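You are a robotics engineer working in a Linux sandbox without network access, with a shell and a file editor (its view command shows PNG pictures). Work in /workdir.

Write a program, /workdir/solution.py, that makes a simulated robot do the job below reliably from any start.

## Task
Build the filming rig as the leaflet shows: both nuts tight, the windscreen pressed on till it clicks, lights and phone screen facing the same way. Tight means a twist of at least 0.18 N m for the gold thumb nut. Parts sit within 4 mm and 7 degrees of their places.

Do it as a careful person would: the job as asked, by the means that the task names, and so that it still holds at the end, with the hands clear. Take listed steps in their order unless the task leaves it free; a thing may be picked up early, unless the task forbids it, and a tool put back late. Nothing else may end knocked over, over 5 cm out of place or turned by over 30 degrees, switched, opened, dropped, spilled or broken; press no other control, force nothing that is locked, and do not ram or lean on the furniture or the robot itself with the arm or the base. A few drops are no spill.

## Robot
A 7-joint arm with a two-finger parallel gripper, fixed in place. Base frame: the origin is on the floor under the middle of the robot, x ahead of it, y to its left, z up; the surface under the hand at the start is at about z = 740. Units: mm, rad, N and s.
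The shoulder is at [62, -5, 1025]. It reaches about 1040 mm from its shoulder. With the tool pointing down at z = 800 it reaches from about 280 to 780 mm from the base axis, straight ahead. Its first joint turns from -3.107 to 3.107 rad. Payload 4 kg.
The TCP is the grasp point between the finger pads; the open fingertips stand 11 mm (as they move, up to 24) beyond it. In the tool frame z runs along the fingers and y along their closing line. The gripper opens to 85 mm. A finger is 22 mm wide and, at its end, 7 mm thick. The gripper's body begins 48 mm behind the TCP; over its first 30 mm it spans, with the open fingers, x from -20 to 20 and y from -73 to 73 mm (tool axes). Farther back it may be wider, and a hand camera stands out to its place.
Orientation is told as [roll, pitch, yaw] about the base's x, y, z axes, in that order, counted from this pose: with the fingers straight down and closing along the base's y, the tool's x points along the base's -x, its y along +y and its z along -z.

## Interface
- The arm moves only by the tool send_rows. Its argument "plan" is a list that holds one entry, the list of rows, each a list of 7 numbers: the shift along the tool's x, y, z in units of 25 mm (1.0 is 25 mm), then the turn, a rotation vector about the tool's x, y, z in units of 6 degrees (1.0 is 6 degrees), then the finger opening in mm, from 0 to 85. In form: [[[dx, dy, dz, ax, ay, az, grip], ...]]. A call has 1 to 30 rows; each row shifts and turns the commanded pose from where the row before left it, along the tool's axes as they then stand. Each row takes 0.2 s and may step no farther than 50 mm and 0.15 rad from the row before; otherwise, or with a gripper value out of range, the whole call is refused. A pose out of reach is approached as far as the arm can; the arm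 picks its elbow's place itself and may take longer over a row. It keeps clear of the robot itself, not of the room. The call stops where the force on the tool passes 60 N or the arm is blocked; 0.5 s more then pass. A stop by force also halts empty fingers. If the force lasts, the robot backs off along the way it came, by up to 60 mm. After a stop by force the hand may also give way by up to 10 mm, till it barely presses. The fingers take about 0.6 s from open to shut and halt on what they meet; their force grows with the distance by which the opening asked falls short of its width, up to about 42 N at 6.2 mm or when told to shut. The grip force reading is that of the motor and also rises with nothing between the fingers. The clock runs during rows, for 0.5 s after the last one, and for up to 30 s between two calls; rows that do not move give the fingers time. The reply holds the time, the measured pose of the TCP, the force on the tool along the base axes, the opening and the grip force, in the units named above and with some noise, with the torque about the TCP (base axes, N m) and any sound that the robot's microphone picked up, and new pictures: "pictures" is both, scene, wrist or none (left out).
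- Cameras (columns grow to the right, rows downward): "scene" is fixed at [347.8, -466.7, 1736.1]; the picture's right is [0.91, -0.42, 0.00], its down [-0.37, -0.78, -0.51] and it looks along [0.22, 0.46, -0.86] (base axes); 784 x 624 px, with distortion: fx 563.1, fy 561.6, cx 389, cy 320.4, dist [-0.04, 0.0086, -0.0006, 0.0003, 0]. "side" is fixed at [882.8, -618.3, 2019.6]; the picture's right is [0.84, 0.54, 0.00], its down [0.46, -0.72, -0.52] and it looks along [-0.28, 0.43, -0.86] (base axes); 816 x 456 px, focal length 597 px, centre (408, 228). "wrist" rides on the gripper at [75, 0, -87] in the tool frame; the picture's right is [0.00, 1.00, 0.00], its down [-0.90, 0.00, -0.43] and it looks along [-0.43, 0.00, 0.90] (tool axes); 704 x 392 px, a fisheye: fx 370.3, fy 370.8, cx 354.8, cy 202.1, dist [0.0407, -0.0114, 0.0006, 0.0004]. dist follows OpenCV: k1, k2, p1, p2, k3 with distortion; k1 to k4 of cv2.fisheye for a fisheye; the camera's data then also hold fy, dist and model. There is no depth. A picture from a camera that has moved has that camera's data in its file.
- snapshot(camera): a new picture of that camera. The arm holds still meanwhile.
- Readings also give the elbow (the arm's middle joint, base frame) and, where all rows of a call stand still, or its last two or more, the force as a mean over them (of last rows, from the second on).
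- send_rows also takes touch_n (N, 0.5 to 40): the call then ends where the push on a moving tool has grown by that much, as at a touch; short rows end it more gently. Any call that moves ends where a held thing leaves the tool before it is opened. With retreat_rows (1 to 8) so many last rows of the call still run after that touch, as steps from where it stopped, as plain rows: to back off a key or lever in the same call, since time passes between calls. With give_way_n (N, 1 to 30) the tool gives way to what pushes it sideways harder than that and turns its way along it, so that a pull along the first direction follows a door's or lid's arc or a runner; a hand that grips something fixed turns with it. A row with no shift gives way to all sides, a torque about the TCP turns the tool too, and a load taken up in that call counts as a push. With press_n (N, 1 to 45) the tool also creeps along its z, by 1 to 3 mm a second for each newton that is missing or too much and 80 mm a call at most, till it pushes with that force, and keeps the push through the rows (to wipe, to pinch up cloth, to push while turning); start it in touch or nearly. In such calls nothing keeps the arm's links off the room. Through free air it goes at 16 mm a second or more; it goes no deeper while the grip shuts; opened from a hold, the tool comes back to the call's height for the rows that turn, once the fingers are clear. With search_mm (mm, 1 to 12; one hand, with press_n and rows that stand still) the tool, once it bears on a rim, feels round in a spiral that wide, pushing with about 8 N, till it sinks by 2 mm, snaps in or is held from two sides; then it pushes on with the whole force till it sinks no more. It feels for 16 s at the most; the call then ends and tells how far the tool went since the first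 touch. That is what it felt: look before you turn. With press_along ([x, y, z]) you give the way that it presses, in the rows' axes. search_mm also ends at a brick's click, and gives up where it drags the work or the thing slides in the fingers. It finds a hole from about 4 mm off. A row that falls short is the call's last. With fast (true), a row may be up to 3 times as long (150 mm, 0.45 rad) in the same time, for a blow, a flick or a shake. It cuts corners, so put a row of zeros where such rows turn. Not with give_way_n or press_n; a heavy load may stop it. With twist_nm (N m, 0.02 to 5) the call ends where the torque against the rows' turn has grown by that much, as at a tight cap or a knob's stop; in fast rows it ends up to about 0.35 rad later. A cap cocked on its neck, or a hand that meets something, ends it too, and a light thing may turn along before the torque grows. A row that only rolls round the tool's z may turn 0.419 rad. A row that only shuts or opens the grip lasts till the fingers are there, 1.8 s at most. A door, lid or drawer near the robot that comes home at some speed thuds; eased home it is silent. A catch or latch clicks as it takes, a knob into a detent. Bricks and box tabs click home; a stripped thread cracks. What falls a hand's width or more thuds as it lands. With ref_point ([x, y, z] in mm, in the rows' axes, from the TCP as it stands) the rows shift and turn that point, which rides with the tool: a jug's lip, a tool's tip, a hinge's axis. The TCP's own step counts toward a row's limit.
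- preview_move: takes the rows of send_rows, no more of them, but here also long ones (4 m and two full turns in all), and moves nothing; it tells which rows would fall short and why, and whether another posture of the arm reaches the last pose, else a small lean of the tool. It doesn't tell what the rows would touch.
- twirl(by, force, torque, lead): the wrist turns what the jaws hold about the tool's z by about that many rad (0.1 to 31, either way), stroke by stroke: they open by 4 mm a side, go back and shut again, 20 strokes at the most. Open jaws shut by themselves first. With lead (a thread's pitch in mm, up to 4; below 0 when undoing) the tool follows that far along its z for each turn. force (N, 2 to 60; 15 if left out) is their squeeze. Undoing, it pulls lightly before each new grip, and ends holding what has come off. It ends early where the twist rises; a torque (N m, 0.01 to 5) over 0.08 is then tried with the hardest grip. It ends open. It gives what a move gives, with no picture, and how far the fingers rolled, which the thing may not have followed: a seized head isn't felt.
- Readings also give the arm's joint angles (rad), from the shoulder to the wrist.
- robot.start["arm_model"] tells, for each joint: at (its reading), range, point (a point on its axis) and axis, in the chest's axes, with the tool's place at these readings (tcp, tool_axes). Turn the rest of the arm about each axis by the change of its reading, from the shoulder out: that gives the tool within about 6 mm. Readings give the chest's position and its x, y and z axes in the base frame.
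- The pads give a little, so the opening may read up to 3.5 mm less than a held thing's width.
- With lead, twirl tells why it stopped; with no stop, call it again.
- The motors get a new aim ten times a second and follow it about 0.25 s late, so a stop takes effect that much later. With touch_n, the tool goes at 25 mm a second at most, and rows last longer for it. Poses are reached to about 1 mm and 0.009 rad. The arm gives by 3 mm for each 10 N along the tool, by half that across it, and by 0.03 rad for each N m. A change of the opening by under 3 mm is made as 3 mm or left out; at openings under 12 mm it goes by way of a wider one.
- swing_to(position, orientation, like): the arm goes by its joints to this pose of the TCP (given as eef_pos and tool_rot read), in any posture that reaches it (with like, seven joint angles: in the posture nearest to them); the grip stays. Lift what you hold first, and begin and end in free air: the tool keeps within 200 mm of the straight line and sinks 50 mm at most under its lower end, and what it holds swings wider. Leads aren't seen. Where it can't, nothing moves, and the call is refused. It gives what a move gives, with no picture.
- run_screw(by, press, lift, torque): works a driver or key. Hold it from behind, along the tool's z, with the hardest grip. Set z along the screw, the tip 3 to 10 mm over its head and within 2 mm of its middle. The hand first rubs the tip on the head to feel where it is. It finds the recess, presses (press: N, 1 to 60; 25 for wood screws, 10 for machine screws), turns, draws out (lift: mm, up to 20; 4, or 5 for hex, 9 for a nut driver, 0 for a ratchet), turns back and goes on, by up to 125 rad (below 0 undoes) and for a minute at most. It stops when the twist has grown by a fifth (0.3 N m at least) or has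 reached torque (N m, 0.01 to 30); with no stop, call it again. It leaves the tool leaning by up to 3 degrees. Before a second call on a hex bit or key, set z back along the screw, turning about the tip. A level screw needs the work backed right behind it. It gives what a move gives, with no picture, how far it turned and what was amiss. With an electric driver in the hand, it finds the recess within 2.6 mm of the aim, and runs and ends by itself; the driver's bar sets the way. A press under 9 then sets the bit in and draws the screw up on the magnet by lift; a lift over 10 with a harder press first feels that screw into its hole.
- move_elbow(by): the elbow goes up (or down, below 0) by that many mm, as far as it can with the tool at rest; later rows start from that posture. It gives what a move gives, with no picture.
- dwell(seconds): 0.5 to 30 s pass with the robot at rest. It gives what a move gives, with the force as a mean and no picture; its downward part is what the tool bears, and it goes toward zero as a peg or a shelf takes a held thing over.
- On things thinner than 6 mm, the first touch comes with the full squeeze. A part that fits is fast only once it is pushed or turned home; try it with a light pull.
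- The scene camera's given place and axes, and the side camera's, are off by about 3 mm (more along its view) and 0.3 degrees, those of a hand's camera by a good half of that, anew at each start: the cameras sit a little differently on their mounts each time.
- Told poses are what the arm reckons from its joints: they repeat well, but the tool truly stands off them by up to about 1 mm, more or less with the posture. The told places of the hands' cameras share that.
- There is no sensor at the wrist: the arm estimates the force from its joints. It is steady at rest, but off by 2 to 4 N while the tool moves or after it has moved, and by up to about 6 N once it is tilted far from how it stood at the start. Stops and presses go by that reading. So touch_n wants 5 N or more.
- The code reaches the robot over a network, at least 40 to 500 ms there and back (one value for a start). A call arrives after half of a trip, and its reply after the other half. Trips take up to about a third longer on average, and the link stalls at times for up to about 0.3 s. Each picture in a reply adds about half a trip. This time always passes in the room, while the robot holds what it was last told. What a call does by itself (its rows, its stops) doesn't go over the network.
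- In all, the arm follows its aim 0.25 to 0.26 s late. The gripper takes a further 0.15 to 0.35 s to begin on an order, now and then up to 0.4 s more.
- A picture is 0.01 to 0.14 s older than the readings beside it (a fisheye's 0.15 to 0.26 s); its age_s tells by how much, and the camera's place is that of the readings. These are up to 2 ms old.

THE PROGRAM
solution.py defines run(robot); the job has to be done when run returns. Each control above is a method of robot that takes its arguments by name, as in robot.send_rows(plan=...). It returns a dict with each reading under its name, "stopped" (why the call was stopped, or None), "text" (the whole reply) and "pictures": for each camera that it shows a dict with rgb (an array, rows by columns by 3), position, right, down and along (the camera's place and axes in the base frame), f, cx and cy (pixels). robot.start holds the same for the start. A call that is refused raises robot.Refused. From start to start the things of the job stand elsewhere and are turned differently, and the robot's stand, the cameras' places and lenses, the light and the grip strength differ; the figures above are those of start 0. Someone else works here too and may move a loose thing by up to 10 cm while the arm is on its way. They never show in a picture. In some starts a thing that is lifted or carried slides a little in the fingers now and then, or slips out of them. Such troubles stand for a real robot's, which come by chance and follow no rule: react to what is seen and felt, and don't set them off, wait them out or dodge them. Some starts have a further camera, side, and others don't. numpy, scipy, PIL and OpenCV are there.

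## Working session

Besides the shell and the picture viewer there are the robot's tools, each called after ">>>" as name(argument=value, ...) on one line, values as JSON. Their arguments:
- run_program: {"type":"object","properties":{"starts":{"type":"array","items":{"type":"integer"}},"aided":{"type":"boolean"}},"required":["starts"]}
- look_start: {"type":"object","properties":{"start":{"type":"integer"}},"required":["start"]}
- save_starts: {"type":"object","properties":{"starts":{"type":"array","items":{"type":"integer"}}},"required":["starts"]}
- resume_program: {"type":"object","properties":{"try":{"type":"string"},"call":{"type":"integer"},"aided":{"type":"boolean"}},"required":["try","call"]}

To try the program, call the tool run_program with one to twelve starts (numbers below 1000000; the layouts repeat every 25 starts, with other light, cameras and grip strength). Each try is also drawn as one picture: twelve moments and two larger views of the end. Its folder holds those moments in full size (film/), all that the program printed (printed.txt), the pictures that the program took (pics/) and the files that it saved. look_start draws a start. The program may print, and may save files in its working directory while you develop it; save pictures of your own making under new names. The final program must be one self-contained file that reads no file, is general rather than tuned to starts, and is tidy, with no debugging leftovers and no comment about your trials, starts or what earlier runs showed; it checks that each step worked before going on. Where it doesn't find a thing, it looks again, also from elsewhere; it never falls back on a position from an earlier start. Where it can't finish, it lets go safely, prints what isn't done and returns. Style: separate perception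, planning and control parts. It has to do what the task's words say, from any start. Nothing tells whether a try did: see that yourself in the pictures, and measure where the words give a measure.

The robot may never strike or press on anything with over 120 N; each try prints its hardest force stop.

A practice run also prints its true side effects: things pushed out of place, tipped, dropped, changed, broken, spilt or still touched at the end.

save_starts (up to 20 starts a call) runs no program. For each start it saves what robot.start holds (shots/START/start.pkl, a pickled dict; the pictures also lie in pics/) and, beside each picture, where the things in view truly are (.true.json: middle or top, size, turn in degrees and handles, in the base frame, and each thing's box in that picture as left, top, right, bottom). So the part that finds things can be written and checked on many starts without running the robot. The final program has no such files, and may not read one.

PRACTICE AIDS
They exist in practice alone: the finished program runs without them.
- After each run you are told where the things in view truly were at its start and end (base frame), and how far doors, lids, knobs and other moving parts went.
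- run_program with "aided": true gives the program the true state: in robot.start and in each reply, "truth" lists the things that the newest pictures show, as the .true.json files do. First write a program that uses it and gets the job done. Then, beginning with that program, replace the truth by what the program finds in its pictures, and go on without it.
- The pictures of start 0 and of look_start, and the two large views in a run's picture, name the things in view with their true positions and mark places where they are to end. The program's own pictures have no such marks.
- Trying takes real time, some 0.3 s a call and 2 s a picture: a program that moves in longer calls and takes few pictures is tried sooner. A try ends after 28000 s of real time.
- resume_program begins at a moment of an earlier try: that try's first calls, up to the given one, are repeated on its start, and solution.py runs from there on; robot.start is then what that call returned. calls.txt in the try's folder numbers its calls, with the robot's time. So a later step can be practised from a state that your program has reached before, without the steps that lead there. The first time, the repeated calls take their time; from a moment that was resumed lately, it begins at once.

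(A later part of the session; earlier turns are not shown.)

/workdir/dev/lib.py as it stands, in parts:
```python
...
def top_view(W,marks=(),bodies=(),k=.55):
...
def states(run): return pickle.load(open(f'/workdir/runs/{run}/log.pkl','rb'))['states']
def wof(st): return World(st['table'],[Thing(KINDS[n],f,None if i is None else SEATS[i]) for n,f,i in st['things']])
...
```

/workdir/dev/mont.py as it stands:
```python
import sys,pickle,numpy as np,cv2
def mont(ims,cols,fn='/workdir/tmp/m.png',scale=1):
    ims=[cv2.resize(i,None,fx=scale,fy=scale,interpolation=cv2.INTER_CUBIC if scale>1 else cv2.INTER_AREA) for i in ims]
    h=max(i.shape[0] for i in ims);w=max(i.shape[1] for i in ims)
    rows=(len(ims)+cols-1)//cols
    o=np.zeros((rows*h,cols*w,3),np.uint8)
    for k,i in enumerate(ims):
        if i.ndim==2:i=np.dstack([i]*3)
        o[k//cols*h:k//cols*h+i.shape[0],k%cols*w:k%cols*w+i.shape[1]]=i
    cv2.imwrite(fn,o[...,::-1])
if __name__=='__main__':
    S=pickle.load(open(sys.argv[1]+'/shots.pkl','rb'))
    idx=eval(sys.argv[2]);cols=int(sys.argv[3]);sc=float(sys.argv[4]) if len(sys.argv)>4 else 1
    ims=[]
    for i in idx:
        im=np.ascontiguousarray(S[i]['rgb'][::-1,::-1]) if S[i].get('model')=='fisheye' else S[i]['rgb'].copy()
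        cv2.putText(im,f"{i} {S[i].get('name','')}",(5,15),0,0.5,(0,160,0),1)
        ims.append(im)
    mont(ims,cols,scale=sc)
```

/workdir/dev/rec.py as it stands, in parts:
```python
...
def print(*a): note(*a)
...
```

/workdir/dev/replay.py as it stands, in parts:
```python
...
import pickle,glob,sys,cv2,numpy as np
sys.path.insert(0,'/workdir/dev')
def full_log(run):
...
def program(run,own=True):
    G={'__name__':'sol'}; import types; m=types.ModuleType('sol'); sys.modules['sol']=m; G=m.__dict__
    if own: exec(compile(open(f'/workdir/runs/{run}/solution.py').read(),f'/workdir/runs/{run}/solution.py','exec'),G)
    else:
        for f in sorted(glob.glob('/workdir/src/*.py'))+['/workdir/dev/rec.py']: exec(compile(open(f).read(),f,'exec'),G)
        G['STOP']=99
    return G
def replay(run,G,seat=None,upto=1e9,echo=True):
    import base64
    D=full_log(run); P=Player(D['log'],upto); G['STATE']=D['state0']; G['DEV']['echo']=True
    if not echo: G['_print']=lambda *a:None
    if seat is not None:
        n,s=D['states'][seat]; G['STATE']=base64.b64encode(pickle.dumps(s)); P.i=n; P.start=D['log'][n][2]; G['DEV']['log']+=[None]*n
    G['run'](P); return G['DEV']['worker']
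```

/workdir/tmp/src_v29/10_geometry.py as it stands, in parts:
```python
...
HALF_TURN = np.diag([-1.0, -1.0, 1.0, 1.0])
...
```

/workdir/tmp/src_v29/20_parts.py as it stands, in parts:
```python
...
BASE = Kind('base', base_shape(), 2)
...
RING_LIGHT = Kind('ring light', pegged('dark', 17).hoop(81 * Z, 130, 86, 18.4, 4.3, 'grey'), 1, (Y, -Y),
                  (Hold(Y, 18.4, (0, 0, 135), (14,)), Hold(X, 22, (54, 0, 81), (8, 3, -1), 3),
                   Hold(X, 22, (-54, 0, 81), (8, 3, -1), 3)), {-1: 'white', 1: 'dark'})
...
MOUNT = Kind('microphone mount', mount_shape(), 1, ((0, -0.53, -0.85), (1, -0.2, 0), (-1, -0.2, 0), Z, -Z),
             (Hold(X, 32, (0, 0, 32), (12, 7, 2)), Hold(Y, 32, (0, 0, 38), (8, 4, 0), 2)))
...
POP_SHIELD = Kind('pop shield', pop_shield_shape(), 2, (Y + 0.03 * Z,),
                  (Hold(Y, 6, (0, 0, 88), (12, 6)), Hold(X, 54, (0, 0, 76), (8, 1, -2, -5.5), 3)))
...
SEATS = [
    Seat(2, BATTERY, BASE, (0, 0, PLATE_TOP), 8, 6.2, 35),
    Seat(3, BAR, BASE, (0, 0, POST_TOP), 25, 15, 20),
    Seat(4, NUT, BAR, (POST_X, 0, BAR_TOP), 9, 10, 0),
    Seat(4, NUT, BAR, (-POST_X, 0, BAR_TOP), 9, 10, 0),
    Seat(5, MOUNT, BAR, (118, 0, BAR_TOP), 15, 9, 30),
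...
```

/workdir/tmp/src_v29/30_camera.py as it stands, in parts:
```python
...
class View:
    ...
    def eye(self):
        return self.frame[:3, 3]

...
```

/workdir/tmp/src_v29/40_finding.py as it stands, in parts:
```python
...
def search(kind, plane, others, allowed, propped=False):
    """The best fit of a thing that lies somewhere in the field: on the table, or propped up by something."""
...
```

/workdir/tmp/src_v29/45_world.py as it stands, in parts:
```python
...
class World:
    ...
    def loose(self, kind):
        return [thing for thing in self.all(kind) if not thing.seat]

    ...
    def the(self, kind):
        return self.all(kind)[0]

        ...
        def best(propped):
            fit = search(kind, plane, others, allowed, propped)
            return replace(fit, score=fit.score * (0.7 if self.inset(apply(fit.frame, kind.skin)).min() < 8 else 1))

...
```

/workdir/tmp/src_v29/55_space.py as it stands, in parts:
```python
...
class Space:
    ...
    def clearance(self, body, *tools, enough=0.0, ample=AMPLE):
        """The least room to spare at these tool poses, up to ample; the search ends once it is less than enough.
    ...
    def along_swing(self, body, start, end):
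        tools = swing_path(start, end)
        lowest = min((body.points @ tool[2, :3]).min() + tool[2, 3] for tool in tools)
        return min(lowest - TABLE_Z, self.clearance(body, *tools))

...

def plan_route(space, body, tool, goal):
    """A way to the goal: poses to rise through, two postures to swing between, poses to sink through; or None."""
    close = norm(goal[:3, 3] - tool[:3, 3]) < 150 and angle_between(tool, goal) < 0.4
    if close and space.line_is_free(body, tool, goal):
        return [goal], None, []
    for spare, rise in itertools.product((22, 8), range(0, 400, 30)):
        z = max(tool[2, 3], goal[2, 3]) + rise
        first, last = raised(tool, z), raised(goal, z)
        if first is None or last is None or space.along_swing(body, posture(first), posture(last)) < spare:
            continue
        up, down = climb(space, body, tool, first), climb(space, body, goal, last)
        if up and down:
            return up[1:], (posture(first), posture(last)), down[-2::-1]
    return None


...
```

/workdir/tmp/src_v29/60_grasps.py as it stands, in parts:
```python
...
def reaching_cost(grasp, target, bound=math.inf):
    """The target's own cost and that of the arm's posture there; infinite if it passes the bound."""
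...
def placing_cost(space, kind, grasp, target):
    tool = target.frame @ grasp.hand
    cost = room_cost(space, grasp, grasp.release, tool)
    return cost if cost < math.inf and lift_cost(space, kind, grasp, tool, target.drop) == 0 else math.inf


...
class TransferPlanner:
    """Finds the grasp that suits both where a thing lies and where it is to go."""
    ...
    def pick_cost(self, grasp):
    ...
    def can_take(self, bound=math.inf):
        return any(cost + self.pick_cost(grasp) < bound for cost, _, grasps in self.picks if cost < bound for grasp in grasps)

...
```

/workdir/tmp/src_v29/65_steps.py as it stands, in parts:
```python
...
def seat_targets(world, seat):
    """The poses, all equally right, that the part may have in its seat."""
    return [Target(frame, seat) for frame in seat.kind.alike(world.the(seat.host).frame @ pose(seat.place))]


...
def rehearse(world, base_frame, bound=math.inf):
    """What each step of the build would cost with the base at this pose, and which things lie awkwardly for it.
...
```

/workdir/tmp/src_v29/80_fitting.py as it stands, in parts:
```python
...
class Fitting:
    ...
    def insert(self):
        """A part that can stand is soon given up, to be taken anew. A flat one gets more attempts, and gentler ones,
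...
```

View /workdir/tmp/m.png

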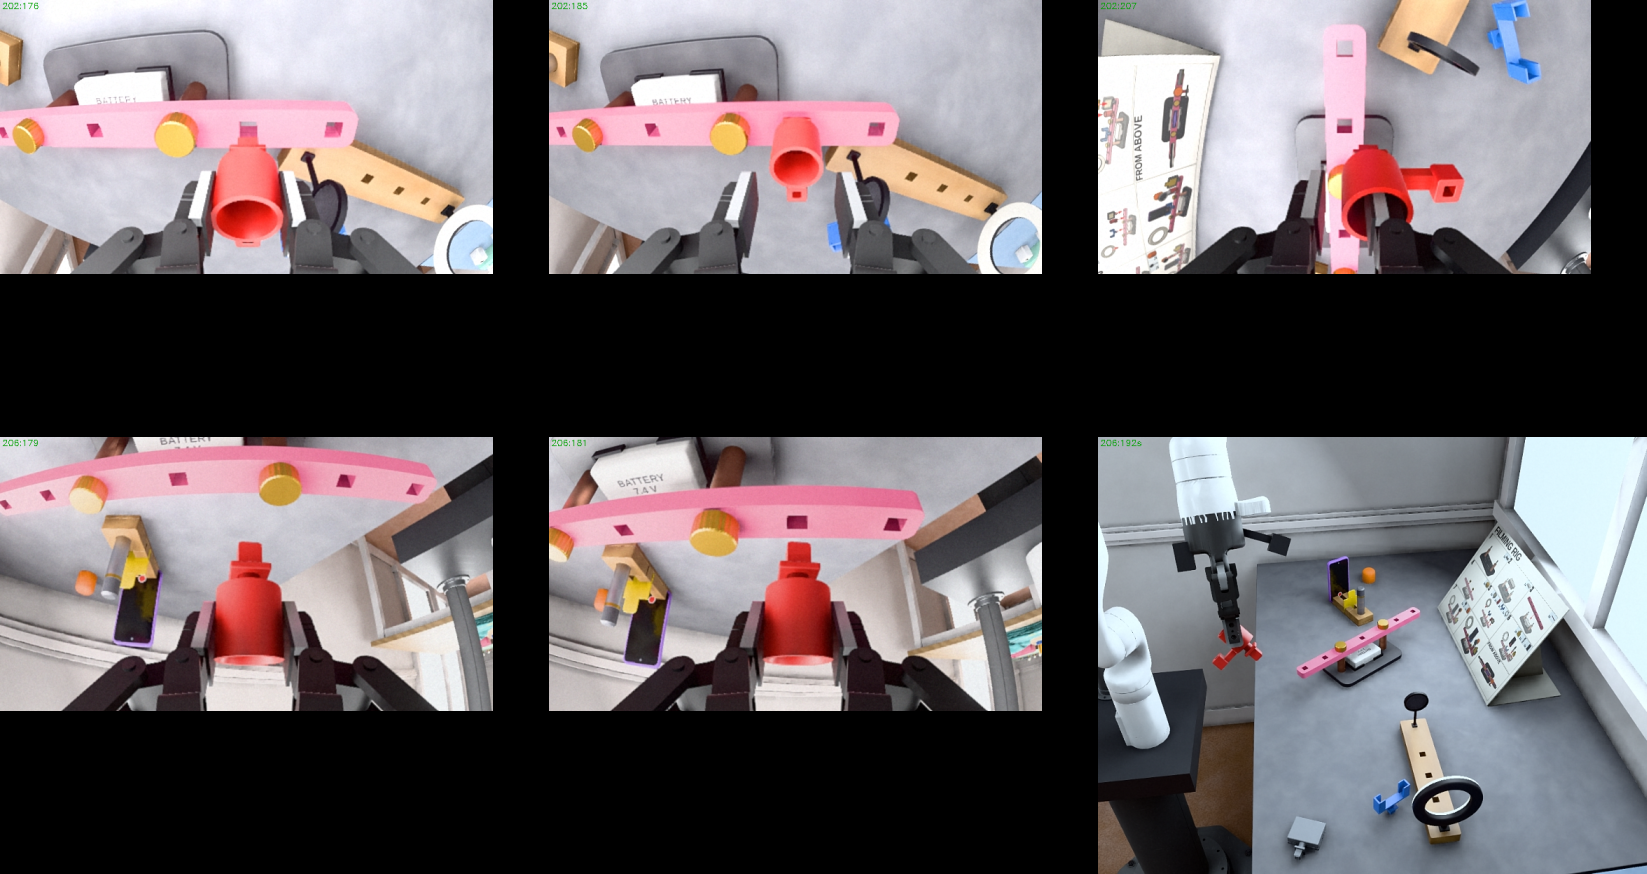

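```bash
cd /workdir; export OMP_NUM_THREADS=1 OPENBLAS_NUM_THREADS=1; grep -h PRESSED runs/0[12]*/notes.txt | sed 's/^\[[0-9]*\] *//' | awk '{k=$2; if ($3 ~ /^[a-z]/) k=k" "$3; print}' | sort | awk '{printf "%s; ", $0} END {print ""}' | sed 's/PRESSED //g; s/\[\]//g; s/short//g' | cut -c1-3000
cat > /tmp/st.py <<'E'
import glob,re,collections
D=collections.defaultdict(list)
for f in sorted(glob.glob('/workdir/runs/0[12]*/notes.txt')):
    k=None
    for l in open(f):
        m=re.search(r'\] take (.*) cost',l)
        if m: k=m[1]
        m=re.search(r'enter True.*short (\S+)',l)
        if m: e=float(m[1])
        m=re.search(r'push \d+ felt (\S+)',l)
        if m: p=float(m[1])
        m=re.search(r'home (\w+) (\S+)',l)
        if m: D[k].append((e,p,float(m[2]),m[1][0]))
for k,v in D.items(): print(k,len(v),'enter>2:',[x for x in v if x[0]>2][:8],'notfirm',[x for x in v if x[3]=='F' and x[0]<=2][:10])
E
python3 /tmp/st.py; sed -n '/^SEATS/,/^$/p;/^class Seat/,/^SEATS/p' src/20_parts.py | head -50
```

```text
; ; ; ; bar 20.0  -0.49 ; bar 20.0  -0.83 ; bar 20.0  -1.15 ; bar 20.0  2.61 ; bar 20.0  3.15 ; bar 20.0  3.36 ; bar 27.0  2.61 ; bar 27.0  3.16 ; bar 27.0  3.25 ; battery 35.0  -1.44 ; battery 35.0  -1.54 ; battery 35.0  0.06 ; battery 35.0  0.19 ; battery 35.0  0.24 ; battery 35.0  0.29 ; battery 35.0  0.42 ; battery 35.0  0.44 ; battery 35.0  0.54 ; battery 35.0  0.61 ; battery 35.0  0.78 ; battery 35.0  1.04 ; battery 35.0  1.2 ; battery 35.0  4.56 ; battery 35.0  4.86 ; battery 47.25  4.56 ; battery 47.25  4.86 ; fill light 20.0  -0.32 ; fill light 20.0  -0.4 ; fill light 20.0  -0.47 ; fill light 20.0  -0.52 ; fill light 20.0  -0.57 ; fill light 20.0  -1.06 ; fill light 20.0  -1.08 ; fill light 20.0  -10.28 ; fill light 20.0  -2.01 ; fill light 20.0  1.26 ;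 fill light 27.0  -9.58 ; light filter 22.0  -0.31 ; light filter 22.0  -11.5 ['heard: thud']; light filter 22.0  0.9 ; light filter 22.0  1.2 ; light filter 29.7  -11.5 ['heard: thud']; microphone 30.0  -0.04 ; microphone 30.0  -0.27 ; microphone 30.0  -0.36 ; microphone 30.0  -0.37 ; microphone 30.0  -0.8 ; microphone 30.0  -1.15 ; microphone 30.0  -1.46 ; microphone 30.0  0.05 ; microphone mount 30.0  -0.4 ; microphone mount 30.0  -11.1 ; microphone mount 40.5  -8.5 ; phone 25.0  -0.22 ; phone 25.0  -0.61 ; phone 25.0  -2.34 ; phone 25.0  0.29 ; phone 25.0  1.58 ; phone cradle 30.0  -0.3 ; phone cradle 30.0  -0.3 ; phone cradle 30.0  -0.39 ; pop shield 20.0  -0.61 ; pop shield 20.0  -1.32 ; pop shield 20.0  -1.85 ; pop shield 20.0  -11.21 ; pop shield 20.0  -2.17 ; pop shield 20.0  -2.29 ; pop shield 27.0  -11.31 ; ring light 20.0  -0.06 ; ring light 20.0  -0.37 ; ring light 20.0  -0.8 ; ring light 20.0  -0.82 ; ring light 20.0  -1.64 ; ring light 20.0  0.27 ; ring light 20.0  0.43 ; ring light 20.0  0.61 ; 
battery 39 enter>2: [(4.33, 34.5, -0.37, 'T'), (3.29, 24.7, -0.21, 'T'), (4.48, 24.4, 3.98, 'F'), (4.22, 25.0, 0.62, 'T'), (3.99, 24.7, 0.89, 'T'), (3.33, 25.7, 0.83, 'T'), (4.28, 23.4, 0.68, 'T'), (2.14, 23.7, 1.94, 'T')] notfirm [(1.69, 31.9, -3.41, 'F'), (0.01, 23.7, -0.59, 'F')]
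bar 39 enter>2: [(3.5, 19.6, 3.5, 'F'), (2.06, 19.4, 1.96, 'T'), (3.42, 19.2, 3.22, 'F'), (2.55, 18.2, 2.45, 'F')] notfirm [(1.89, 19.0, 1.89, 'F'), (-0.45, 18.9, -0.45, 'F')]
microphone mount 32 enter>2: [] notfirm [(-0.75, 19.0, -5.05, 'F'), (-0.52, 20.7, -3.52, 'F'), (-0.82, 17.8, -4.82, 'F'), (-0.76, 19.1, -3.16, 'F')]
fill light 33 enter>2: [(11.41, 18.3, 11.01, 'F'), (2.09, 19.0, 2.09, 'F'), (3.94, 18.4, 3.74, 'F'), (3.17, 20.0, 3.17, 'F')] notfirm [(-1.81, 19.3, -2.11, 'F'), (-2.36, 18.3, -2.36, 'F'), (-1.05, 19.5, -1.65, 'F'), (-1.81, 19.6, -2.11, 'F'), (-0.46, 19.7, -1.06, 'F'), (-2.21, 19.5, -2.11, 'F'), (-2.85, 18.1, -2.95, 'F'), (0.39, 19.8, 0.19, 'F')]
phone cradle 31 enter>2: [(10.51, 24.8, -1.29, 'T'), (2.71, 23.4, 2.91, 'F')] notfirm [(-2.47, 23.7, -2.67, 'F'), (-1.17, 22.6, -2.37, 'F'), (0.07, 23.5, -0.13, 'F')]
ring light 30 enter>2: [] notfirm [(-2.48, 19.9, -2.48, 'F'), (-1.92, 18.8, -1.97, 'F'), (-1.1, 18.5, -1.08, 'F'), (-0.64, 21.2, -0.54, 'F'), (-1.88, 23.2, -1.9, 'F'), (-3.66, 0.0, -3.77, 'F')]
microphone 27 enter>2: [(2.73, 23.2, 2.83, 'F'), (4.05, 22.5, 4.05, 'F')] notfirm [(-0.08, 23.5, -2.28, 'F'), (-1.23, 22.2, -1.43, 'F'), (0.62, 22.5, 0.72, 'F')]
phone 28 enter>2: [(4.1, 23.4, 4.2, 'F'), (5.41, 24.3, 5.35, 'F')] notfirm [(-4.72, 0.0, -4.72, 'F'), (-2.25, 22.3, -2.4, 'F'), (-0.55, 23.9, -0.76, 'F'), (1.63, 22.8, 1.75, 'F')]
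light filter 27 enter>2: [(32.97, 20.9, 0.17, 'T'), (39.57, 20.7, 37.67, 'F'), (30.62, 20.8, -0.08, 'T'), (4.29, 21.2, 4.59, 'F'), (23.3, 15.7, 4.3, 'F'), (25.08, 20.9, -0.92, 'T'), (31.85, 20.4, -1.59, 'T'), (34.01, 20.5, -0.13, 'T')] notfirm [(1.05, 20.8, 0.45, 'F')]
pop shield 23 enter>2: [(5.89, 18.9, 5.59, 'F'), (8.05, 18.1, 7.55, 'F')] notfirm [(-1.62, 18.0, -2.32, 'F'), (-1.54, 18.7, -2.24, 'F'), (1.49, 18.7, 1.29, 'F'), (-1.49, 19.4, -2.0, 'F'), (-3.37, 0.0, -3.57, 'F')]
windscreen 22 enter>2: [(2.78, 8.4, -5.72, 'F')] notfirm [(0.79, 18.8, -4.31, 'F'), (1.03, 13.4, -2.67, 'F')]
class Seat:
    """Where the leaflet puts a part, in its host's frame. Within one panel of the leaflet the order is free."""
    panel: int      # 0 for a berth, in which a part only waits to be taken anew
    kind: Kind
    host: Kind
    place: tuple
    entry: float    # how deep the part enters
    inside: float   # it is surely in its seat once it stands less than this above its place
    push: float     # N that it may be pushed home with, without tipping the rig


MIC_FOOT, WINDSCREEN_FOOT = 16.0, 78.0
SEATS = [
SEATS = [
    Seat(2, BATTERY, BASE, (0, 0, PLATE_TOP), 8, 6.2, 35),
    Seat(3, BAR, BASE, (0, 0, POST_TOP), 25, 15, 20),
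    Seat(4, NUT, BAR, (POST_X, 0, BAR_TOP), 9, 10, 0),
    Seat(4, NUT, BAR, (-POST_X, 0, BAR_TOP), 9, 10, 0),
    Seat(5, MOUNT, BAR, (118, 0, BAR_TOP), 15, 9, 30),
    Seat(5, FILL_LIGHT, BAR, (178, 0, BAR_TOP), 15, 9, 20),
    Seat(5, CRADLE, BAR, (0, 0, BAR_TOP), 15, 9, 30),
    Seat(5, RING_LIGHT, BAR, (-178, 0, BAR_TOP), 15, 6, 20),
    Seat(6, MICROPHONE, MOUNT, (0, 0, MIC_FOOT), 30, 18, 30),
    Seat(6, PHONE, CRADLE, (0, 0, 22), 30, 18, 25),
    Seat(6, FILTER, FILL_LIGHT, (0, -6.4, 20), 46, 36.5, 22),
    Seat(7, POP_SHIELD, MOUNT, (0, -40, 27.7), 14, 4.5, 20),
    Seat(7, WINDSCREEN, MICROPHONE, (0, 0, WINDSCREEN_FOOT), 24, 14, 42),
]
```

```bash
cd /workdir; export OMP_NUM_THREADS=1 OPENBLAS_NUM_THREADS=1; python3 dev/calls.py 029_start206 181-203 | sed 's/joints allow.*//' | cut -c1-200; cat src/50_kinematics.py
```

```text
181 rows2 pictures=wrist t 740.5 [480.4, 113.6, 895.6] F [-2.39, 1.21, 0.09] T [0.0, -0.07, 0.02] w 31.7 q [-0.08  0.73  0.01  1.52 -0.52  1.36 -0.68] 
182 rows1  t 742.0 [480.4, 113.6, 895.7] F [-2.4, 1.2, 0.1] T [0.03, -0.04, 0.01] w 31.7 q [-0.08  0.73  0.01  1.52 -0.52  1.36 -0.68] 
183 rows18 touch_n=8 t 745.1 [479.9, 114.6, 875.3] F [-3.0, 1.5, -0.3] T [0.34, 0.09, 0.15] w 31.7 q [-0.09  0.77  0.    1.53 -0.52  1.33 -0.65] 
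184 rows4  t 746.4 [479.8, 114.7, 875.1] F [-5.76, 0.62, 16.08] T [0.46, 0.27, 0.24] w 31.7 q [-0.09  0.77  0.    1.53 -0.52  1.33 -0.64] 
185 rows3  t 747.6 [479.8, 114.7, 875.1] F [-5.93, 0.44, 18.02] T [0.43, 0.28, 0.25] w 31.7 q [-0.09  0.77  0.    1.53 -0.52  1.33 -0.64] 
186 rows2  t 748.5 [479.8, 114.9, 875.1] F [-3.9, 1.8, 2.1] T [0.42, 0.13, 0.15] w 31.7 q [-0.09  0.76  0.    1.54 -0.52  1.32 -0.65] 
187 rows4  t 749.9 [480.5, 113.6, 894.8] F [-2.0, -0.3, -0.2] T [0.07, -0.08, -0.26] w 31.7 q [-0.09  0.73  0.01  1.52 -0.52  1.36 -0.67] 
188 rows12  t 753.1 [464.2, 117.9, 1247.1] F [-0.7, 0.1, -0.1] T [0.05, -0.01, -0.14] w 31.7 q [-0.09  0.18  0.13  1.23 -0.69  1.75 -1.61] 
189 swing_to  t 757.2 [448.6, -105.7, 1207.6] F [-1.9, 0.2, -1.4] T [0.07, -0.17, -0.25] w 31.7 q [-0.32  0.1   0.1   1.26 -0.18  1.62 -0.41] 
190 swing_to  t 761.4 [337.0, -313.9, 1247.5] F [-1.7, 0.6, -0.4] T [0.09, -0.03, -0.04] w 31.7 q [-0.55  0.01  0.06  1.31  0.34  1.49  0.78] 
191 rows2 pictures=wrist t 762.4 [337.5, -313.9, 1247.2] F [-1.8, 0.41, -0.81] T [0.09, -0.05, -0.05] w 31.7 q [-0.55  0.01  0.06  1.31  0.34  1.49  0.78] 
192 snapshot {'camera': 'scene'} taken
193 rows30 touch_n=8 t 774.5 [337.6, -314.7, 1173.2] F [-1.2, -0.7, -1.7] T [0.12, -0.07, 0.08] w 31.7 q [-0.54 -0.01  0.06  1.57  0.36  1.26  0.7 ] 
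194 rows30 touch_n=8 t 781.1 [337.7, -315.1, 1099.0] F [-1.3, -1.6, -0.1] T [0.18, -0.05, 0.04] w 31.7 q [-0.54  0.01  0.07  1.79  0.39  1.04  0.61] 
195 rows30 touch_n=8 t 787.6 [338.4, -315.1, 1025.9] F [-1.7, 0.4, -0.6] T [-0.09, -0.24, 0.03] w 31.7 q [-0.54  0.07  0.07  1.97  0.46  0.82  0.49] 
196 rows30 touch_n=8 t 794.2 [338.0, -315.3, 952.3] F [-0.4, -0.8, -0.3] T [0.23, 0.0, 0.08] w 31.7 q [-0.51  0.18  0.11  2.12  0.59  0.58  0.3 ] 
197 rows30 touch_n=8 t 800.7 [338.2, -316.0, 878.0] F [-3.6, -1.2, -1.0] T [0.32, -0.43, 0.25] w 31.7 q [-0.45  0.35  0.2   2.23  0.88  0.34 -0.03] 
198 rows30 touch_n=8 t 807.3 [337.9, -316.4, 804.1] F [-0.2, -0.3, -0.6] T [0.13, 0.06, -0.07] w 31.7 q [-0.09  0.65  0.72  2.31  1.1  -0.09 -0.34] 
199 rows24 touch_n=8 t 809.3 [338.3, -316.3, 793.6] F [-0.3, -0.5, 0.4] T [0.16, -0.07, -0.05] w 31.7 q [-0.06  0.7   0.77  2.32  1.06 -0.15 -0.32] 
200 rows2  t 810.6 [338.3, -316.3, 793.7] F [-0.26, -0.52, 0.52] T [0.19, -0.09, -0.03] w 40.9 q [-0.06  0.7   0.77  2.32  1.06 -0.15 -0.32] 
201 rows4  t 812.0 [334.7, -294.4, 839.3] F [-1.0, -0.5, -1.5] T [0.08, -0.13, 0.02] w 40.9 q [-0.17  0.46  0.5   2.33  1.06  0.14 -0.3 ] 
202 rows8  t 814.2 [334.4, -294.0, 1069.5] F [-0.3, -0.1, -0.9] T [0.04, 0.12, -0.2] w 40.9 q [-0.46 -0.01  0.1   1.9   0.43  0.97  0.51] 
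203 swing_to  t 815.1 [334.4, -294.2, 1069.0] F [-0.4, -0.1, -0.9] T [0.01, 0.13, -0.19] w 40.9 q [-0.46 -0.01  0.1   1.9   0.43  0.97  0.51] 

# =====================================================================================
# Planning: the arm's postures
# =====================================================================================

UPPER_ARM, FOREARM, WRIST_TO_TCP = 420.8, 314.3, 309.5
JOINT_LOW = np.array([-2.95, -2.1, -2.95, 0.33, -2.9, 0.12, -2.85])
JOINT_HIGH = np.array([2.95, 2.1, 2.95, 2.47, 2.9, 1.97, 2.85])
FINGERS_DOWN = np.diag([-1.0, 1.0, -1.0])


def tool_of(joints):
    """Where the tool stands at these joint angles."""
    q = joints
    upper = turn(q[0] * Z) @ turn(q[1] * Y)
    fore = upper @ turn(-q[2] * Z) @ turn(q[3] * Y)
    hand = fore @ turn(-q[4] * Z) @ turn(q[5] * Y) @ turn((math.pi - q[6]) * Z)
    return pose(SHOULDER + UPPER_ARM * upper[:, 2] + FOREARM * fore[:, 2] + WRIST_TO_TCP * hand[:, 2], hand)


def posture(tool):
    """The joint angles, with the elbow up and the wrist bent down, that give this tool pose.
    None if it is out of reach, or where the wrist would tip over to the other side."""
    x, y, z = tool[:3, 3] - WRIST_TO_TCP * tool[:3, 2] - SHOULDER
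    bend = (x * x + y * y + z * z - UPPER_ARM ** 2 - FOREARM ** 2) / (2 * UPPER_ARM * FOREARM)
    if not math.cos(JOINT_HIGH[3]) < bend < math.cos(JOINT_LOW[3]) or math.hypot(x, y) < 130:
        return None
    q1, q4 = math.atan2(y, x), math.acos(bend)
    q2 = math.atan2(math.hypot(x, y), z) - math.atan2(FOREARM * math.sin(q4), UPPER_ARM + FOREARM * bend)
    m = turn(-(q2 + q4) * Y) @ turn(-q1 * Z) @ tool[:3, :3]
    q = np.array([q1, q2, 0, q4, -math.atan2(m[1, 2], m[0, 2]), math.acos(min(m[2, 2], 1)), math.atan2(m[2, 1], m[2, 0])])
    return q if ((q > JOINT_LOW) & (q < JOINT_HIGH)).all() and (m[0, 2] > 0.05 or abs(m[1, 2]) > 0.48) else None


def strain_of(joints):
    """Grows as the joints near the ends of their ranges, and as the wrist straightens or bends outward."""
    slack = np.minimum(joints - JOINT_LOW, JOINT_HIGH - joints) / np.array([1, 1, 1, 0.4, 1.2, 0.45, 1.2])
    return float(np.maximum(1 - slack, 0) ** 2 @ (1, 1, 1, 1, 1, 2.5, 1) + 2 * max(abs(joints[4]) - 1.4, 0))


def strain_along(*tools):
    """The greatest strain on the way through these tool poses; infinite if the arm cannot go that way."""
    chain = []
    for tool in tools:
        joints = posture(tool)
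        if joints is None or (chain and np.abs(joints - chain[-1]).max() > 1.0):
            return math.inf
        chain.append(joints)
    return max(map(strain_of, chain))


def blend(a, b, share):
    """The pose that lies this share of the way from a to b."""
    rotvec = rotvec_of(b[:3, :3] @ a[:3, :3].T)
    return pose(a[:3, 3] + share * (b[:3, 3] - a[:3, 3]), turn(share * rotvec) @ a[:3, :3])


def camera_stand(eye, bearing, lean):
    """The tool pose that puts the hand camera at the eye, leaning from straight down toward the bearing."""
    along = heading(bearing) * math.sin(lean) - Z * math.cos(lean)
    right = heading(bearing - math.pi / 2)
    return pose(eye, np.array([right, np.cross(along, right), along]).T) @ inv(CAMERA_MOUNT)
```

```bash
cd /workdir; export OMP_NUM_THREADS=1 OPENBLAS_NUM_THREADS=1; cat > /tmp/d206.py <<'E'
import sys; sys.path.insert(0,'/workdir/dev')
from replay import *
run='029_start206'
G=program(run)
pr=G['plan_route']; done=[]
def p(space,body,tool,goal):
    r=pr(space,body,tool,goal)
    if r is None and len(G['DEV']['log'])>192 and not done:
        done.append(1)
        print('tool',tool[:3,3],'goal',goal[:3,3],G['posture'](tool),G['posture'](goal))
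        for rise in range(0,200,30):
            z=max(tool[2,3],goal[2,3])+rise
            a,b=G['raised'](tool,z),G['raised'](goal,z)
            print(z,a is None,b is None, None if a is None or b is None else (space.along_swing(body,G['posture'](a),G['posture'](b)),G['climb'](space,body,tool,a) is None,G['climb'](space,body,goal,b) is None))
        print(space.clearance(body,tool),space.clearance(body,goal))
        raise KeyboardInterrupt
    return r
G['plan_route']=p
replay(run,G,seat=4)
E
timeout 500 python3 /tmp/d206.py 2>&1 | tail -20
```

```text
DIVERGED at 163 snapshot send_rows
```

```bash
cd /workdir; export OMP_NUM_THREADS=1 OPENBLAS_NUM_THREADS=1; python3 - <<'E'
s=open('/workdir/dev/replay.py').read()
s=s.replace("P.start=D['log'][n][2];","P.start={**D['log'][n][2],'pictures':{**D['log'][n][2]['pictures'],'scene':D['log'][0][2]['pictures']['scene']}};")
open('/workdir/dev/replay.py','w').write(s)
E
timeout 300 python3 /tmp/d206.py 2>&1 | tail -12 | cut -c1-250
```

```text
[186]     push 18 felt 17.9 over floor 11.5
[186]   enter False ((0, 0),) [True, False] short 12.54 [-0.49  0.83]
[192]   SHOWN [ 0.66 -0.13 -0.68] [5.03 0.59 6.56]  T[1.4 0.6 0.1] t45
tool [ 336.74 -314.18 1247.96] goal [479.72 114.77 895.98] [-0.6   0.01  0.    1.31  0.34  1.49  0.78] [-0.05  0.77  0.    1.43 -0.46  1.45 -0.62]
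1247.959228528141 False True None
1277.959228528141 False True None
1307.959228528141 False True None
1337.959228528141 False True None
1367.959228528141 True True None
1397.959228528141 True True None
1427.959228528141 True True None
30.0 16.99991881031292
```

```bash
cd /workdir; export OMP_NUM_THREADS=1 OPENBLAS_NUM_THREADS=1; grep -E "site|=== seat|^\[[0-9]*\] take" runs/029_start211/notes.txt | cut -c1-150 | head -50; cat > /tmp/d211.py <<'E'
exec(open('/workdir/dev/lib.py').read())
S=states('029_start211')
W=wof(S[0][1]); W.origins={t.kind:t.frame[:3,3] for t in W.things}
for f in (np.eye(4),HALF_TURN):
    c,a=rehearse(W,W.the(BASE).frame@f); print(np.round(c,1),[t.kind.name for t in a])
W2=wof(S[11][1]); W2.origins=W.origins
pop=W2.loose(POP_SHIELD)[0]
print(pop.frame, W.loose(POP_SHIELD)[0].frame)
mont([top_view(W),top_view(W2)],2,scale=.8)
E
timeout 500 python3 /tmp/d211.py; cat src/60_grasps.py
```

```text
[20] site (np.float64(1.0), Drag(side=1, angle=0.17453292519943295, slide=28), ['thumb nut', 'fill light']) cpu 71.11
[38] site (np.float64(1.0), Drag(side=1, angle=0.0, slide=15), ['thumb nut', 'fill light']) cpu 79.18
[55] site (np.float64(1.0), Drag(side=1, angle=0.0, slide=15), ['thumb nut', 'fill light']) cpu 108.4
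[72] site (np.float64(1.0), None, ['thumb nut', 'fill light']) cpu 114.36
[72] take thumb nut cost 0.01 w 28 tilt 7 up-tilt 8
[90] take fill light cost 0.0 w 62 tilt 0 up-tilt 90
[110] === seat 0 battery t 270.2 cpu 121.52
[110] take battery cost 0.01 w 46 tilt 8 up-tilt 8
[185] === seat 0 battery t 388.0 cpu 126.19
[185] take battery cost 0.0 w 46 tilt 0 up-tilt 0
[236] === seat 1 bar t 481.7 cpu 130.6
[236] take bar cost 0.0 w 30 tilt 0 up-tilt 0
[259] === seat 2 thumb nut t 519.2 cpu 133.05
[259] take thumb nut cost 0.0 w 28 tilt 0 up-tilt 0
[282] === seat 3 thumb nut t 741.1 cpu 138.4
[282] take thumb nut cost 0.01 w 28 tilt 8 up-tilt 8
[299] === seat 3 thumb nut t 769.3 cpu 143.12
[299] take thumb nut cost 0.01 w 28 tilt 8 up-tilt 8
[318] === seat 3 thumb nut t 803.5 cpu 147.88
[318] take thumb nut cost 0.0 w 28 tilt 0 up-tilt 0
[340] === seat 4 microphone mount t 1016.2 cpu 149.63
[340] take microphone mount cost 0.02 w 32 tilt 9 up-tilt 23
[365] === seat 5 fill light t 1061.6 cpu 151.71
[365] take fill light cost 0.82 w 62 tilt 52 up-tilt 38
[392] === seat 6 phone cradle t 1129.6 cpu 157.38
[392] take phone cradle cost 0.0 w 77 tilt 0 up-tilt 0
[417] === seat 7 ring light t 1173.4 cpu 161.76
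[417] take ring light cost 0.01 w 18.4 tilt 7 up-tilt 8
[443] === seat 8 microphone t 1217.4 cpu 163.9
[443] take microphone cost 0.0 w 21.6 tilt 0 up-tilt 0
[468] === seat 9 phone t 1258.8 cpu 165.57
[468] take phone cost 0.72 w 9 tilt 30 up-tilt 30
[496] === seat 10 light filter t 1308.9 cpu 166.94
[496] take light filter cost 0.01 w 3 tilt 7 up-tilt 8
[533] === seat 11 pop shield t 1371.0 cpu 168.92
[533] take windscreen cost 0.12 w 40 tilt 23 up-tilt 23
[558] === seat 11 pop shield t 1414.2 cpu 170.48
[584] === seat 11 pop shield t 1461.4 cpu 184.44
[610] === seat 11 pop shield t 1514.3 cpu 198.6
[636] === seat 11 pop shield t 1567.0 cpu 212.5
[662] === seat 11 pop shield t 1620.0 cpu 236.68
[0.3 0.  0.  5.5 1.1 2.6 0.  0.7 0.  1.4 0.2 1.4 0.4] ['thumb nut']
[ 0.3  0.   0.   5.5  1.1  6.   0.   0.1 51.6  0.4  0.2  0.3  0.4] ['thumb nut', 'fill light']
[[  1.    -0.09   0.   598.41]
 [  0.09   1.     0.   -78.19]
 [ -0.    -0.     1.   762.11]
 [  0.     0.     0.     1.  ]] [[  1.    -0.09   0.   598.41]
 [  0.09   1.     0.   -78.19]
 [ -0.    -0.     1.   762.11]
 [  0.     0.     0.     1.  ]]

# =====================================================================================
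# Planning: how to take a part and bring it to its place
# =====================================================================================

STAND_OFF, LIFT, HOVER = 50.0, 28.0, 18.0


@dataclass
class Grasp:
    hand: np.ndarray       # the tool's pose in the part's frame
    width: float
    opening: float         # of the fingers on the way in
    lean: float            # the part rolls by this angle as the fingers shut
    cost: float

    @property
    def release(self):
        return min(self.width + 8, WIDEST)

    def tool_at(self, kind, frame):
        """The tool's pose to take a part that lies at this frame."""
        tool = frame @ self.hand
        if not self.lean:
            return tool
        rolled = turned_about(frame, self.lean * tool[:3, 0], apply(frame, kind.middle))
        sunk = apply(frame, kind.skin)[:, 2].min() - apply(rolled, kind.skin)[:, 2].min()
        return shifted(rolled, sunk * Z) @ self.hand


@dataclass
class Target:
    frame: np.ndarray      # the part's pose at the end
    seat: Seat = None      # without one, the part is only set on the table, to be taken anew
    cost: float = 0.0      # of all that remains to be done with it

    @property
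    def drop(self):
        """The length of the last, straight way down."""
        return HOVER + (self.seat.entry if self.seat else 5)

    @property
    def steepest(self):
        """How far the hand may tilt: a nut is turned from above, and what cannot stand may need a level hand."""
        if not self.seat:
            return 62 * DEG
        return (3 if self.seat.kind is NUT else 62 if self.seat.kind.stands else 92) * DEG


@dataclass
class Transfer:
    grasp: Grasp
    target: Target
    cost: float


def backed(tool, distance):
    return shifted(tool, -distance * tool[:3, 2])


def grasp_choices(thing):
    """All ways to take a thing from above; each is a list of grasps that differ in depth and opening."""
    rot = thing.frame[:3, :3]
    level = math.atan2(-rot[2, 0], rot[2, 1])
    for hold in thing.kind.holds:
        axes = [heading(level + a * DEG) for a in range(0, 180, 15)] if hold.axis is None else [hold.axis]
        leans = (0,) if hold.axis is None or is_stored(thing) else (0, 6 * DEG, -6 * DEG, 12 * DEG, -12 * DEG)
        openings = sorted({min(hold.width + extra, WIDEST) for extra in (16, 8)}, reverse=True)
        for axis, angle in itertools.product(axes, np.arange(-180, 180, 7.5) * DEG):
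            approach = turn(angle * axis) @ (-Z if abs(axis[2]) < 0.5 else X)
            if abs(rot[2] @ axis) > 0.66 or rot[2] @ approach > -0.45:
                continue
            for side, lean in itertools.product((1, -1), leans):
                hand = pose(hold.spot, np.array([np.cross(side * axis, approach), side * axis, approach]).T)
                cost = hold.cost + 0.8 * math.acos(min(-rot[2] @ approach, 1)) ** 2 + (1 + 8 * abs(lean)) * (lean != 0)
                cost += 8 * max(abs(rot[2] @ axis) - 0.33, 0)
                cost += 3 * sum(angle_between(hand, failed) < 0.35 for failed in thing.failed)
                yield [Grasp(backed(hand, tip_reach(hold.width) - depth), hold.width, opening, lean,
                             cost + 0.15 * i + 0.3 * j)
                       for j, opening in enumerate(openings) for i, depth in enumerate(hold.depths)]


def crowding(clearance):
    return 2.0 * max(0.0, 1 - clearance / 10) ** 2 if clearance >= 0 else math.inf


def room_cost(space, grasp, opening, tool):
    """The cost of coming in or leaving with the fingers this far open, and of having them shut there."""
    shut, wide = hand_body(round(grasp.width)), hand_body(round(opening))
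    if space.clearance(shut, tool, ample=0) < 0 or space.clearance(wide, tool, ample=0) < 0:
        return math.inf
    return crowding(space.clearance(wide, *(backed(tool, d) for d in (8, 20, 35, STAND_OFF)), ample=10))


def lift_cost(space, kind, grasp, tool, lift):
    """The cost of getting away with the load: straight up, or out from under something."""
    laden = laden_body(grasp.width, kind, inv(grasp.hand))
    lifted = shifted(tool, lift * Z)
    if space.clearance(hand_body(round(grasp.width)), shifted(tool, lift / 2 * Z), ample=0) < 0:
        return math.inf
    for cost, way in ((0, Z), (1, unit(tool[:3, 2] * (-1, -1, 0)))):
        if space.clearance(laden, *(shifted(lifted, d * way) for d in range(0, 100, 18)), enough=1, ample=1) >= 1:
            return cost
    return math.inf


def reaching_cost(grasp, target, bound=math.inf):
    """The target's own cost and that of the arm's posture there; infinite if it passes the bound."""
    tool = target.frame @ grasp.hand
    tilt = tilt_of(tool, -Z)
    cost = target.cost + 1.6 * tilt ** 2
    if tilt > target.steepest or cost >= bound:
        return math.inf
    return cost + strain_along(shifted(tool, target.drop * Z), tool, backed(tool, STAND_OFF))


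def placing_cost(space, kind, grasp, target):
    tool = target.frame @ grasp.hand
    cost = room_cost(space, grasp, grasp.release, tool)
    return cost if cost < math.inf and lift_cost(space, kind, grasp, tool, target.drop) == 0 else math.inf


def best_target(space, kind, grasp, targets):
    """Where a part that is already held can go most easily; None if to none of the targets."""
    best, bound = None, math.inf
    for cost, target in sorted(((reaching_cost(grasp, t), t) for t in targets), key=lambda pair: pair[0]):
        cost += placing_cost(space, kind, grasp, target) if cost < bound else 0
        if cost < bound:
            best, bound = target, cost
    return best


def still_fits(space, grasp, target):
    """Whether a part that has slid in the fingers can go into its seat all the same."""
    tool, off = shifted(target.frame @ grasp.hand, 3 * Z), grasp.hand[:3, 3]
    if target.seat.kind is NUT and (norm(off[:2]) > 1.5 or off[2] - tip_reach(grasp.width) > 10):
        return False
    room = space.clearance(hand_body(round(grasp.release)), *(backed(tool, d) for d in (0, 25, STAND_OFF)), enough=-1)
    return reaching_cost(grasp, target) < math.inf and room >= -1


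class TransferPlanner:
    """Finds the grasp that suits both where a thing lies and where it is to go."""

    def __init__(self, world, thing):
        self.thing, self.kind = thing, thing.kind
        self.space = Space(world, thing)
        self.picks, self.pick_costs = [], {}
        for grasps in grasp_choices(thing):
            tool = grasps[0].tool_at(thing.kind, thing.frame)
            strain = strain_along(backed(tool, STAND_OFF), tool, shifted(tool, LIFT * Z))
            if strain < math.inf:
                self.picks.append((grasps[0].cost + 0.5 * strain, tool, grasps))
        self.picks.sort(key=lambda pick: pick[0])

    def pick_cost(self, grasp):
        if id(grasp) not in self.pick_costs:
            tool = grasp.tool_at(self.kind, self.thing.frame)
            cost = room_cost(self.space, grasp, grasp.opening, tool)
            if cost < math.inf:
                fingers = apply(grasp.hand, hand_body(round(grasp.opening)).points)
                fingers = fingers[(np.abs(fingers - self.kind.middle) < self.kind.size / 2 + 2).all(1)]
                fits = self.kind.shape.solids.distances(fingers).min(initial=1) >= 1
                cost += lift_cost(self.space, self.kind, grasp, tool, LIFT) if fits else math.inf
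            self.pick_costs[id(grasp)] = cost
        return self.pick_costs[id(grasp)]

    def can_take(self, bound=math.inf):
        return any(cost + self.pick_cost(grasp) < bound for cost, _, grasps in self.picks if cost < bound for grasp in grasps)

    def best(self, targets, bound=math.inf):
        """The cheapest transfer to one of the targets, if there is one that costs less than the bound."""
        best, slack = None, 0.1
        for base_cost, pick_tool, grasps in self.picks if targets else []:
            if base_cost + min(target.cost for target in targets) + slack >= bound:
                break
            places = []
            for target in targets:
                cost = base_cost + 0.05 * angle_between(pick_tool, target.frame @ grasps[0].hand)
                places.append((cost + reaching_cost(grasps[0], target, bound - slack - cost), target))
            for (cost, target), grasp in itertools.product(sorted(places, key=lambda p: p[0]), grasps):
                cost += grasp.cost - grasps[0].cost
                if cost + slack < bound and cost + self.pick_cost(grasp) < bound:
                    cost += self.pick_cost(grasp) + placing_cost(self.space, self.kind, grasp, target)
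                    if cost < bound:
                        best, bound = Transfer(grasp, target, cost), cost
                    slack += 0.03 * (best is not None)
        return best
```

View /workdir/tmp/m.png

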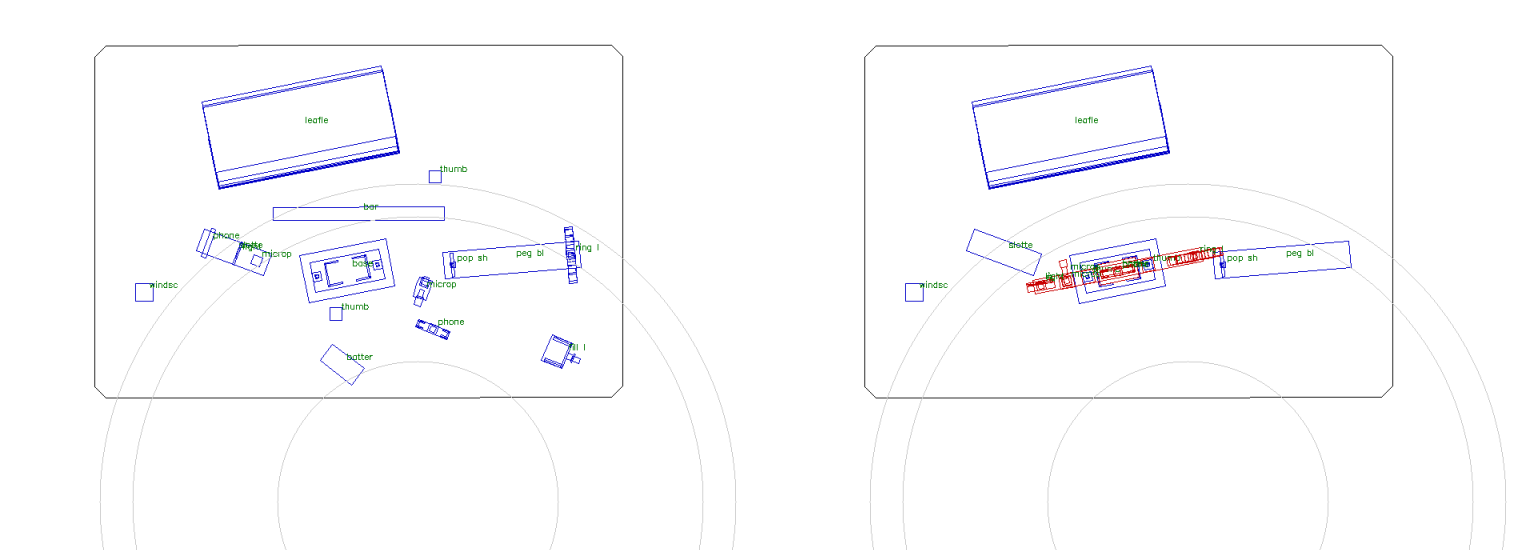

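```bash
cd /workdir; export OMP_NUM_THREADS=1 OPENBLAS_NUM_THREADS=1; cat > /tmp/d211.py <<'E'
exec(open('/workdir/dev/lib.py').read())
S=states('029_start211')
W=wof(S[0][1]); W.origins={t.kind:t.frame[:3,3] for t in W.things}
W2=wof(S[11][1]); W2.origins=W.origins
for seat in SEATS[:11]:
    t=W.loose(seat.kind)[0]; t.frame,t.seat=seat_targets(W,seat)[0].frame,seat
for w in (W,W2):
    print('base',w.the(BASE).frame[:3,3],'ring',w.the(RING_LIGHT).frame[:3,3],w.the(RING_LIGHT).frame[:3,2],'mount',w.the(MOUNT).frame[:3,3])
    pop=w.loose(POP_SHIELD)[0]
    for c in (1,.4):
        w.caution=c
        P=TransferPlanner(w,pop); T=seat_targets(w,SEATS[11]); b=P.best(T); print(c,b and b.cost,P.can_take())
        for cost,tool,gs in P.picks:
            pc=[P.pick_cost(g) for g in gs]
            if min(pc)<math.inf: print('  ',round(cost,2),tool[:3,2],tool[:3,0],np.round(pc,1),[(round(reaching_cost(gs[0],t),1),[round(placing_cost(P.space,POP_SHIELD,g,t),1) for g in gs]) for t in T])
E
timeout 500 python3 /tmp/d211.py | sed 's/np.float64//g' | cut -c1-200 | head -70
```

```text
base [585.51 161.64 739.78] ring [620.83 -12.95 821.5 ] [ 0.01 -0.    1.  ] mount [563.14 277.37 821.96]
1 1.4058217602429528 True
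   0.01 [ 0.13  0.01 -0.99] [0.99 0.09 0.13] [inf 1.4 inf 1.4] [(0.0, [(0.2), (0.0), (0.2), (0.0)]), (0.3, [(0.2), (0.0), (0.2), (0.0)])]
   0.05 [ 0.26  0.02 -0.97] [0.96 0.08 0.26] [1. 1. 1. 1.] [(0.1, [(0.2), (0.0), (0.2), (0.0)]), (0.9, [(0.2), (0.0), (0.2), (0.0)])]
   0.4 [ 0.38  0.03 -0.92] [0.92 0.08 0.38] [1. 1. 1. 1.] [(0.2, [(0.2), (0.0), (0.2), (0.0)]), (2.3, [(0.2), (0.0), (0.2), (0.0)])]
   0.69 [ 0.38  0.03 -0.92] [-0.92 -0.08 -0.38] [1. 1. 1. 1.] [(0.2, [(0.2), (0.0), (0.2), (0.0)]), (2.2, [(0.2), (0.0), (0.2), (0.0)])]
   1.12 [ 0.5   0.04 -0.87] [0.86 0.08 0.5 ] [1. 1. 1. 1.] [(0.4, [(0.2), (0.0), (0.2), (0.0)]), (inf, [(0.2), (0.0), (0.2), (0.0)])]
   1.14 [ 0.5   0.04 -0.87] [-0.86 -0.08 -0.5 ] [1. 1. 1. 1.] [(0.4, [(0.2), (0.0), (0.2), (0.0)]), (inf, [(0.2), (0.0), (0.2), (0.0)])]
0.4 1.30164137891124 True
   0.01 [ 0.13  0.01 -0.99] [0.99 0.09 0.13] [1.1 1.  1.1 1. ] [(0.0, [(0.1), 0.0, (0.1), 0.0]), (0.3, [(0.1), 0.0, (0.1), 0.0])]
   0.05 [ 0.26  0.02 -0.97] [0.96 0.08 0.26] [1. 1. 1. 1.] [(0.1, [(0.1), 0.0, (0.1), 0.0]), (0.9, [(0.1), 0.0, (0.1), 0.0])]
   0.4 [ 0.38  0.03 -0.92] [0.92 0.08 0.38] [1. 1. 1. 1.] [(0.2, [(0.1), (0.0), (0.1), (0.0)]), (2.3, [(0.1), (0.0), (0.1), (0.0)])]
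   0.51 [ 0.26  0.02 -0.97] [-0.96 -0.08 -0.26] [inf  1. inf  1.] [(0.1, [(0.1), 0.0, (0.1), 0.0]), (0.8, [(0.1), 0.0, (0.1), 0.0])]
   0.69 [ 0.38  0.03 -0.92] [-0.92 -0.08 -0.38] [1. 1. 1. 1.] [(0.2, [(0.1), (0.0), (0.1), (0.0)]), (2.2, [(0.1), (0.0), (0.1), (0.0)])]
   1.12 [ 0.5   0.04 -0.87] [0.86 0.08 0.5 ] [1. 1. 1. 1.] [(0.4, [(0.1), (0.0), (0.1), (0.0)]), (inf, [(0.1), (0.0), (0.1), (0.0)])]
   1.14 [ 0.5   0.04 -0.87] [-0.86 -0.08 -0.5 ] [1. 1. 1. 1.] [(0.4, [(0.1), (0.0), (0.1), (0.0)]), (inf, [(0.1), (0.0), (0.1), (0.0)])]
base [584.56 160.32 739.55] ring [619.1  -14.69 823.42] [-0.01 -0.    1.  ] mount [562.37 276.63 822.77]
1 None False
0.4 None False
```

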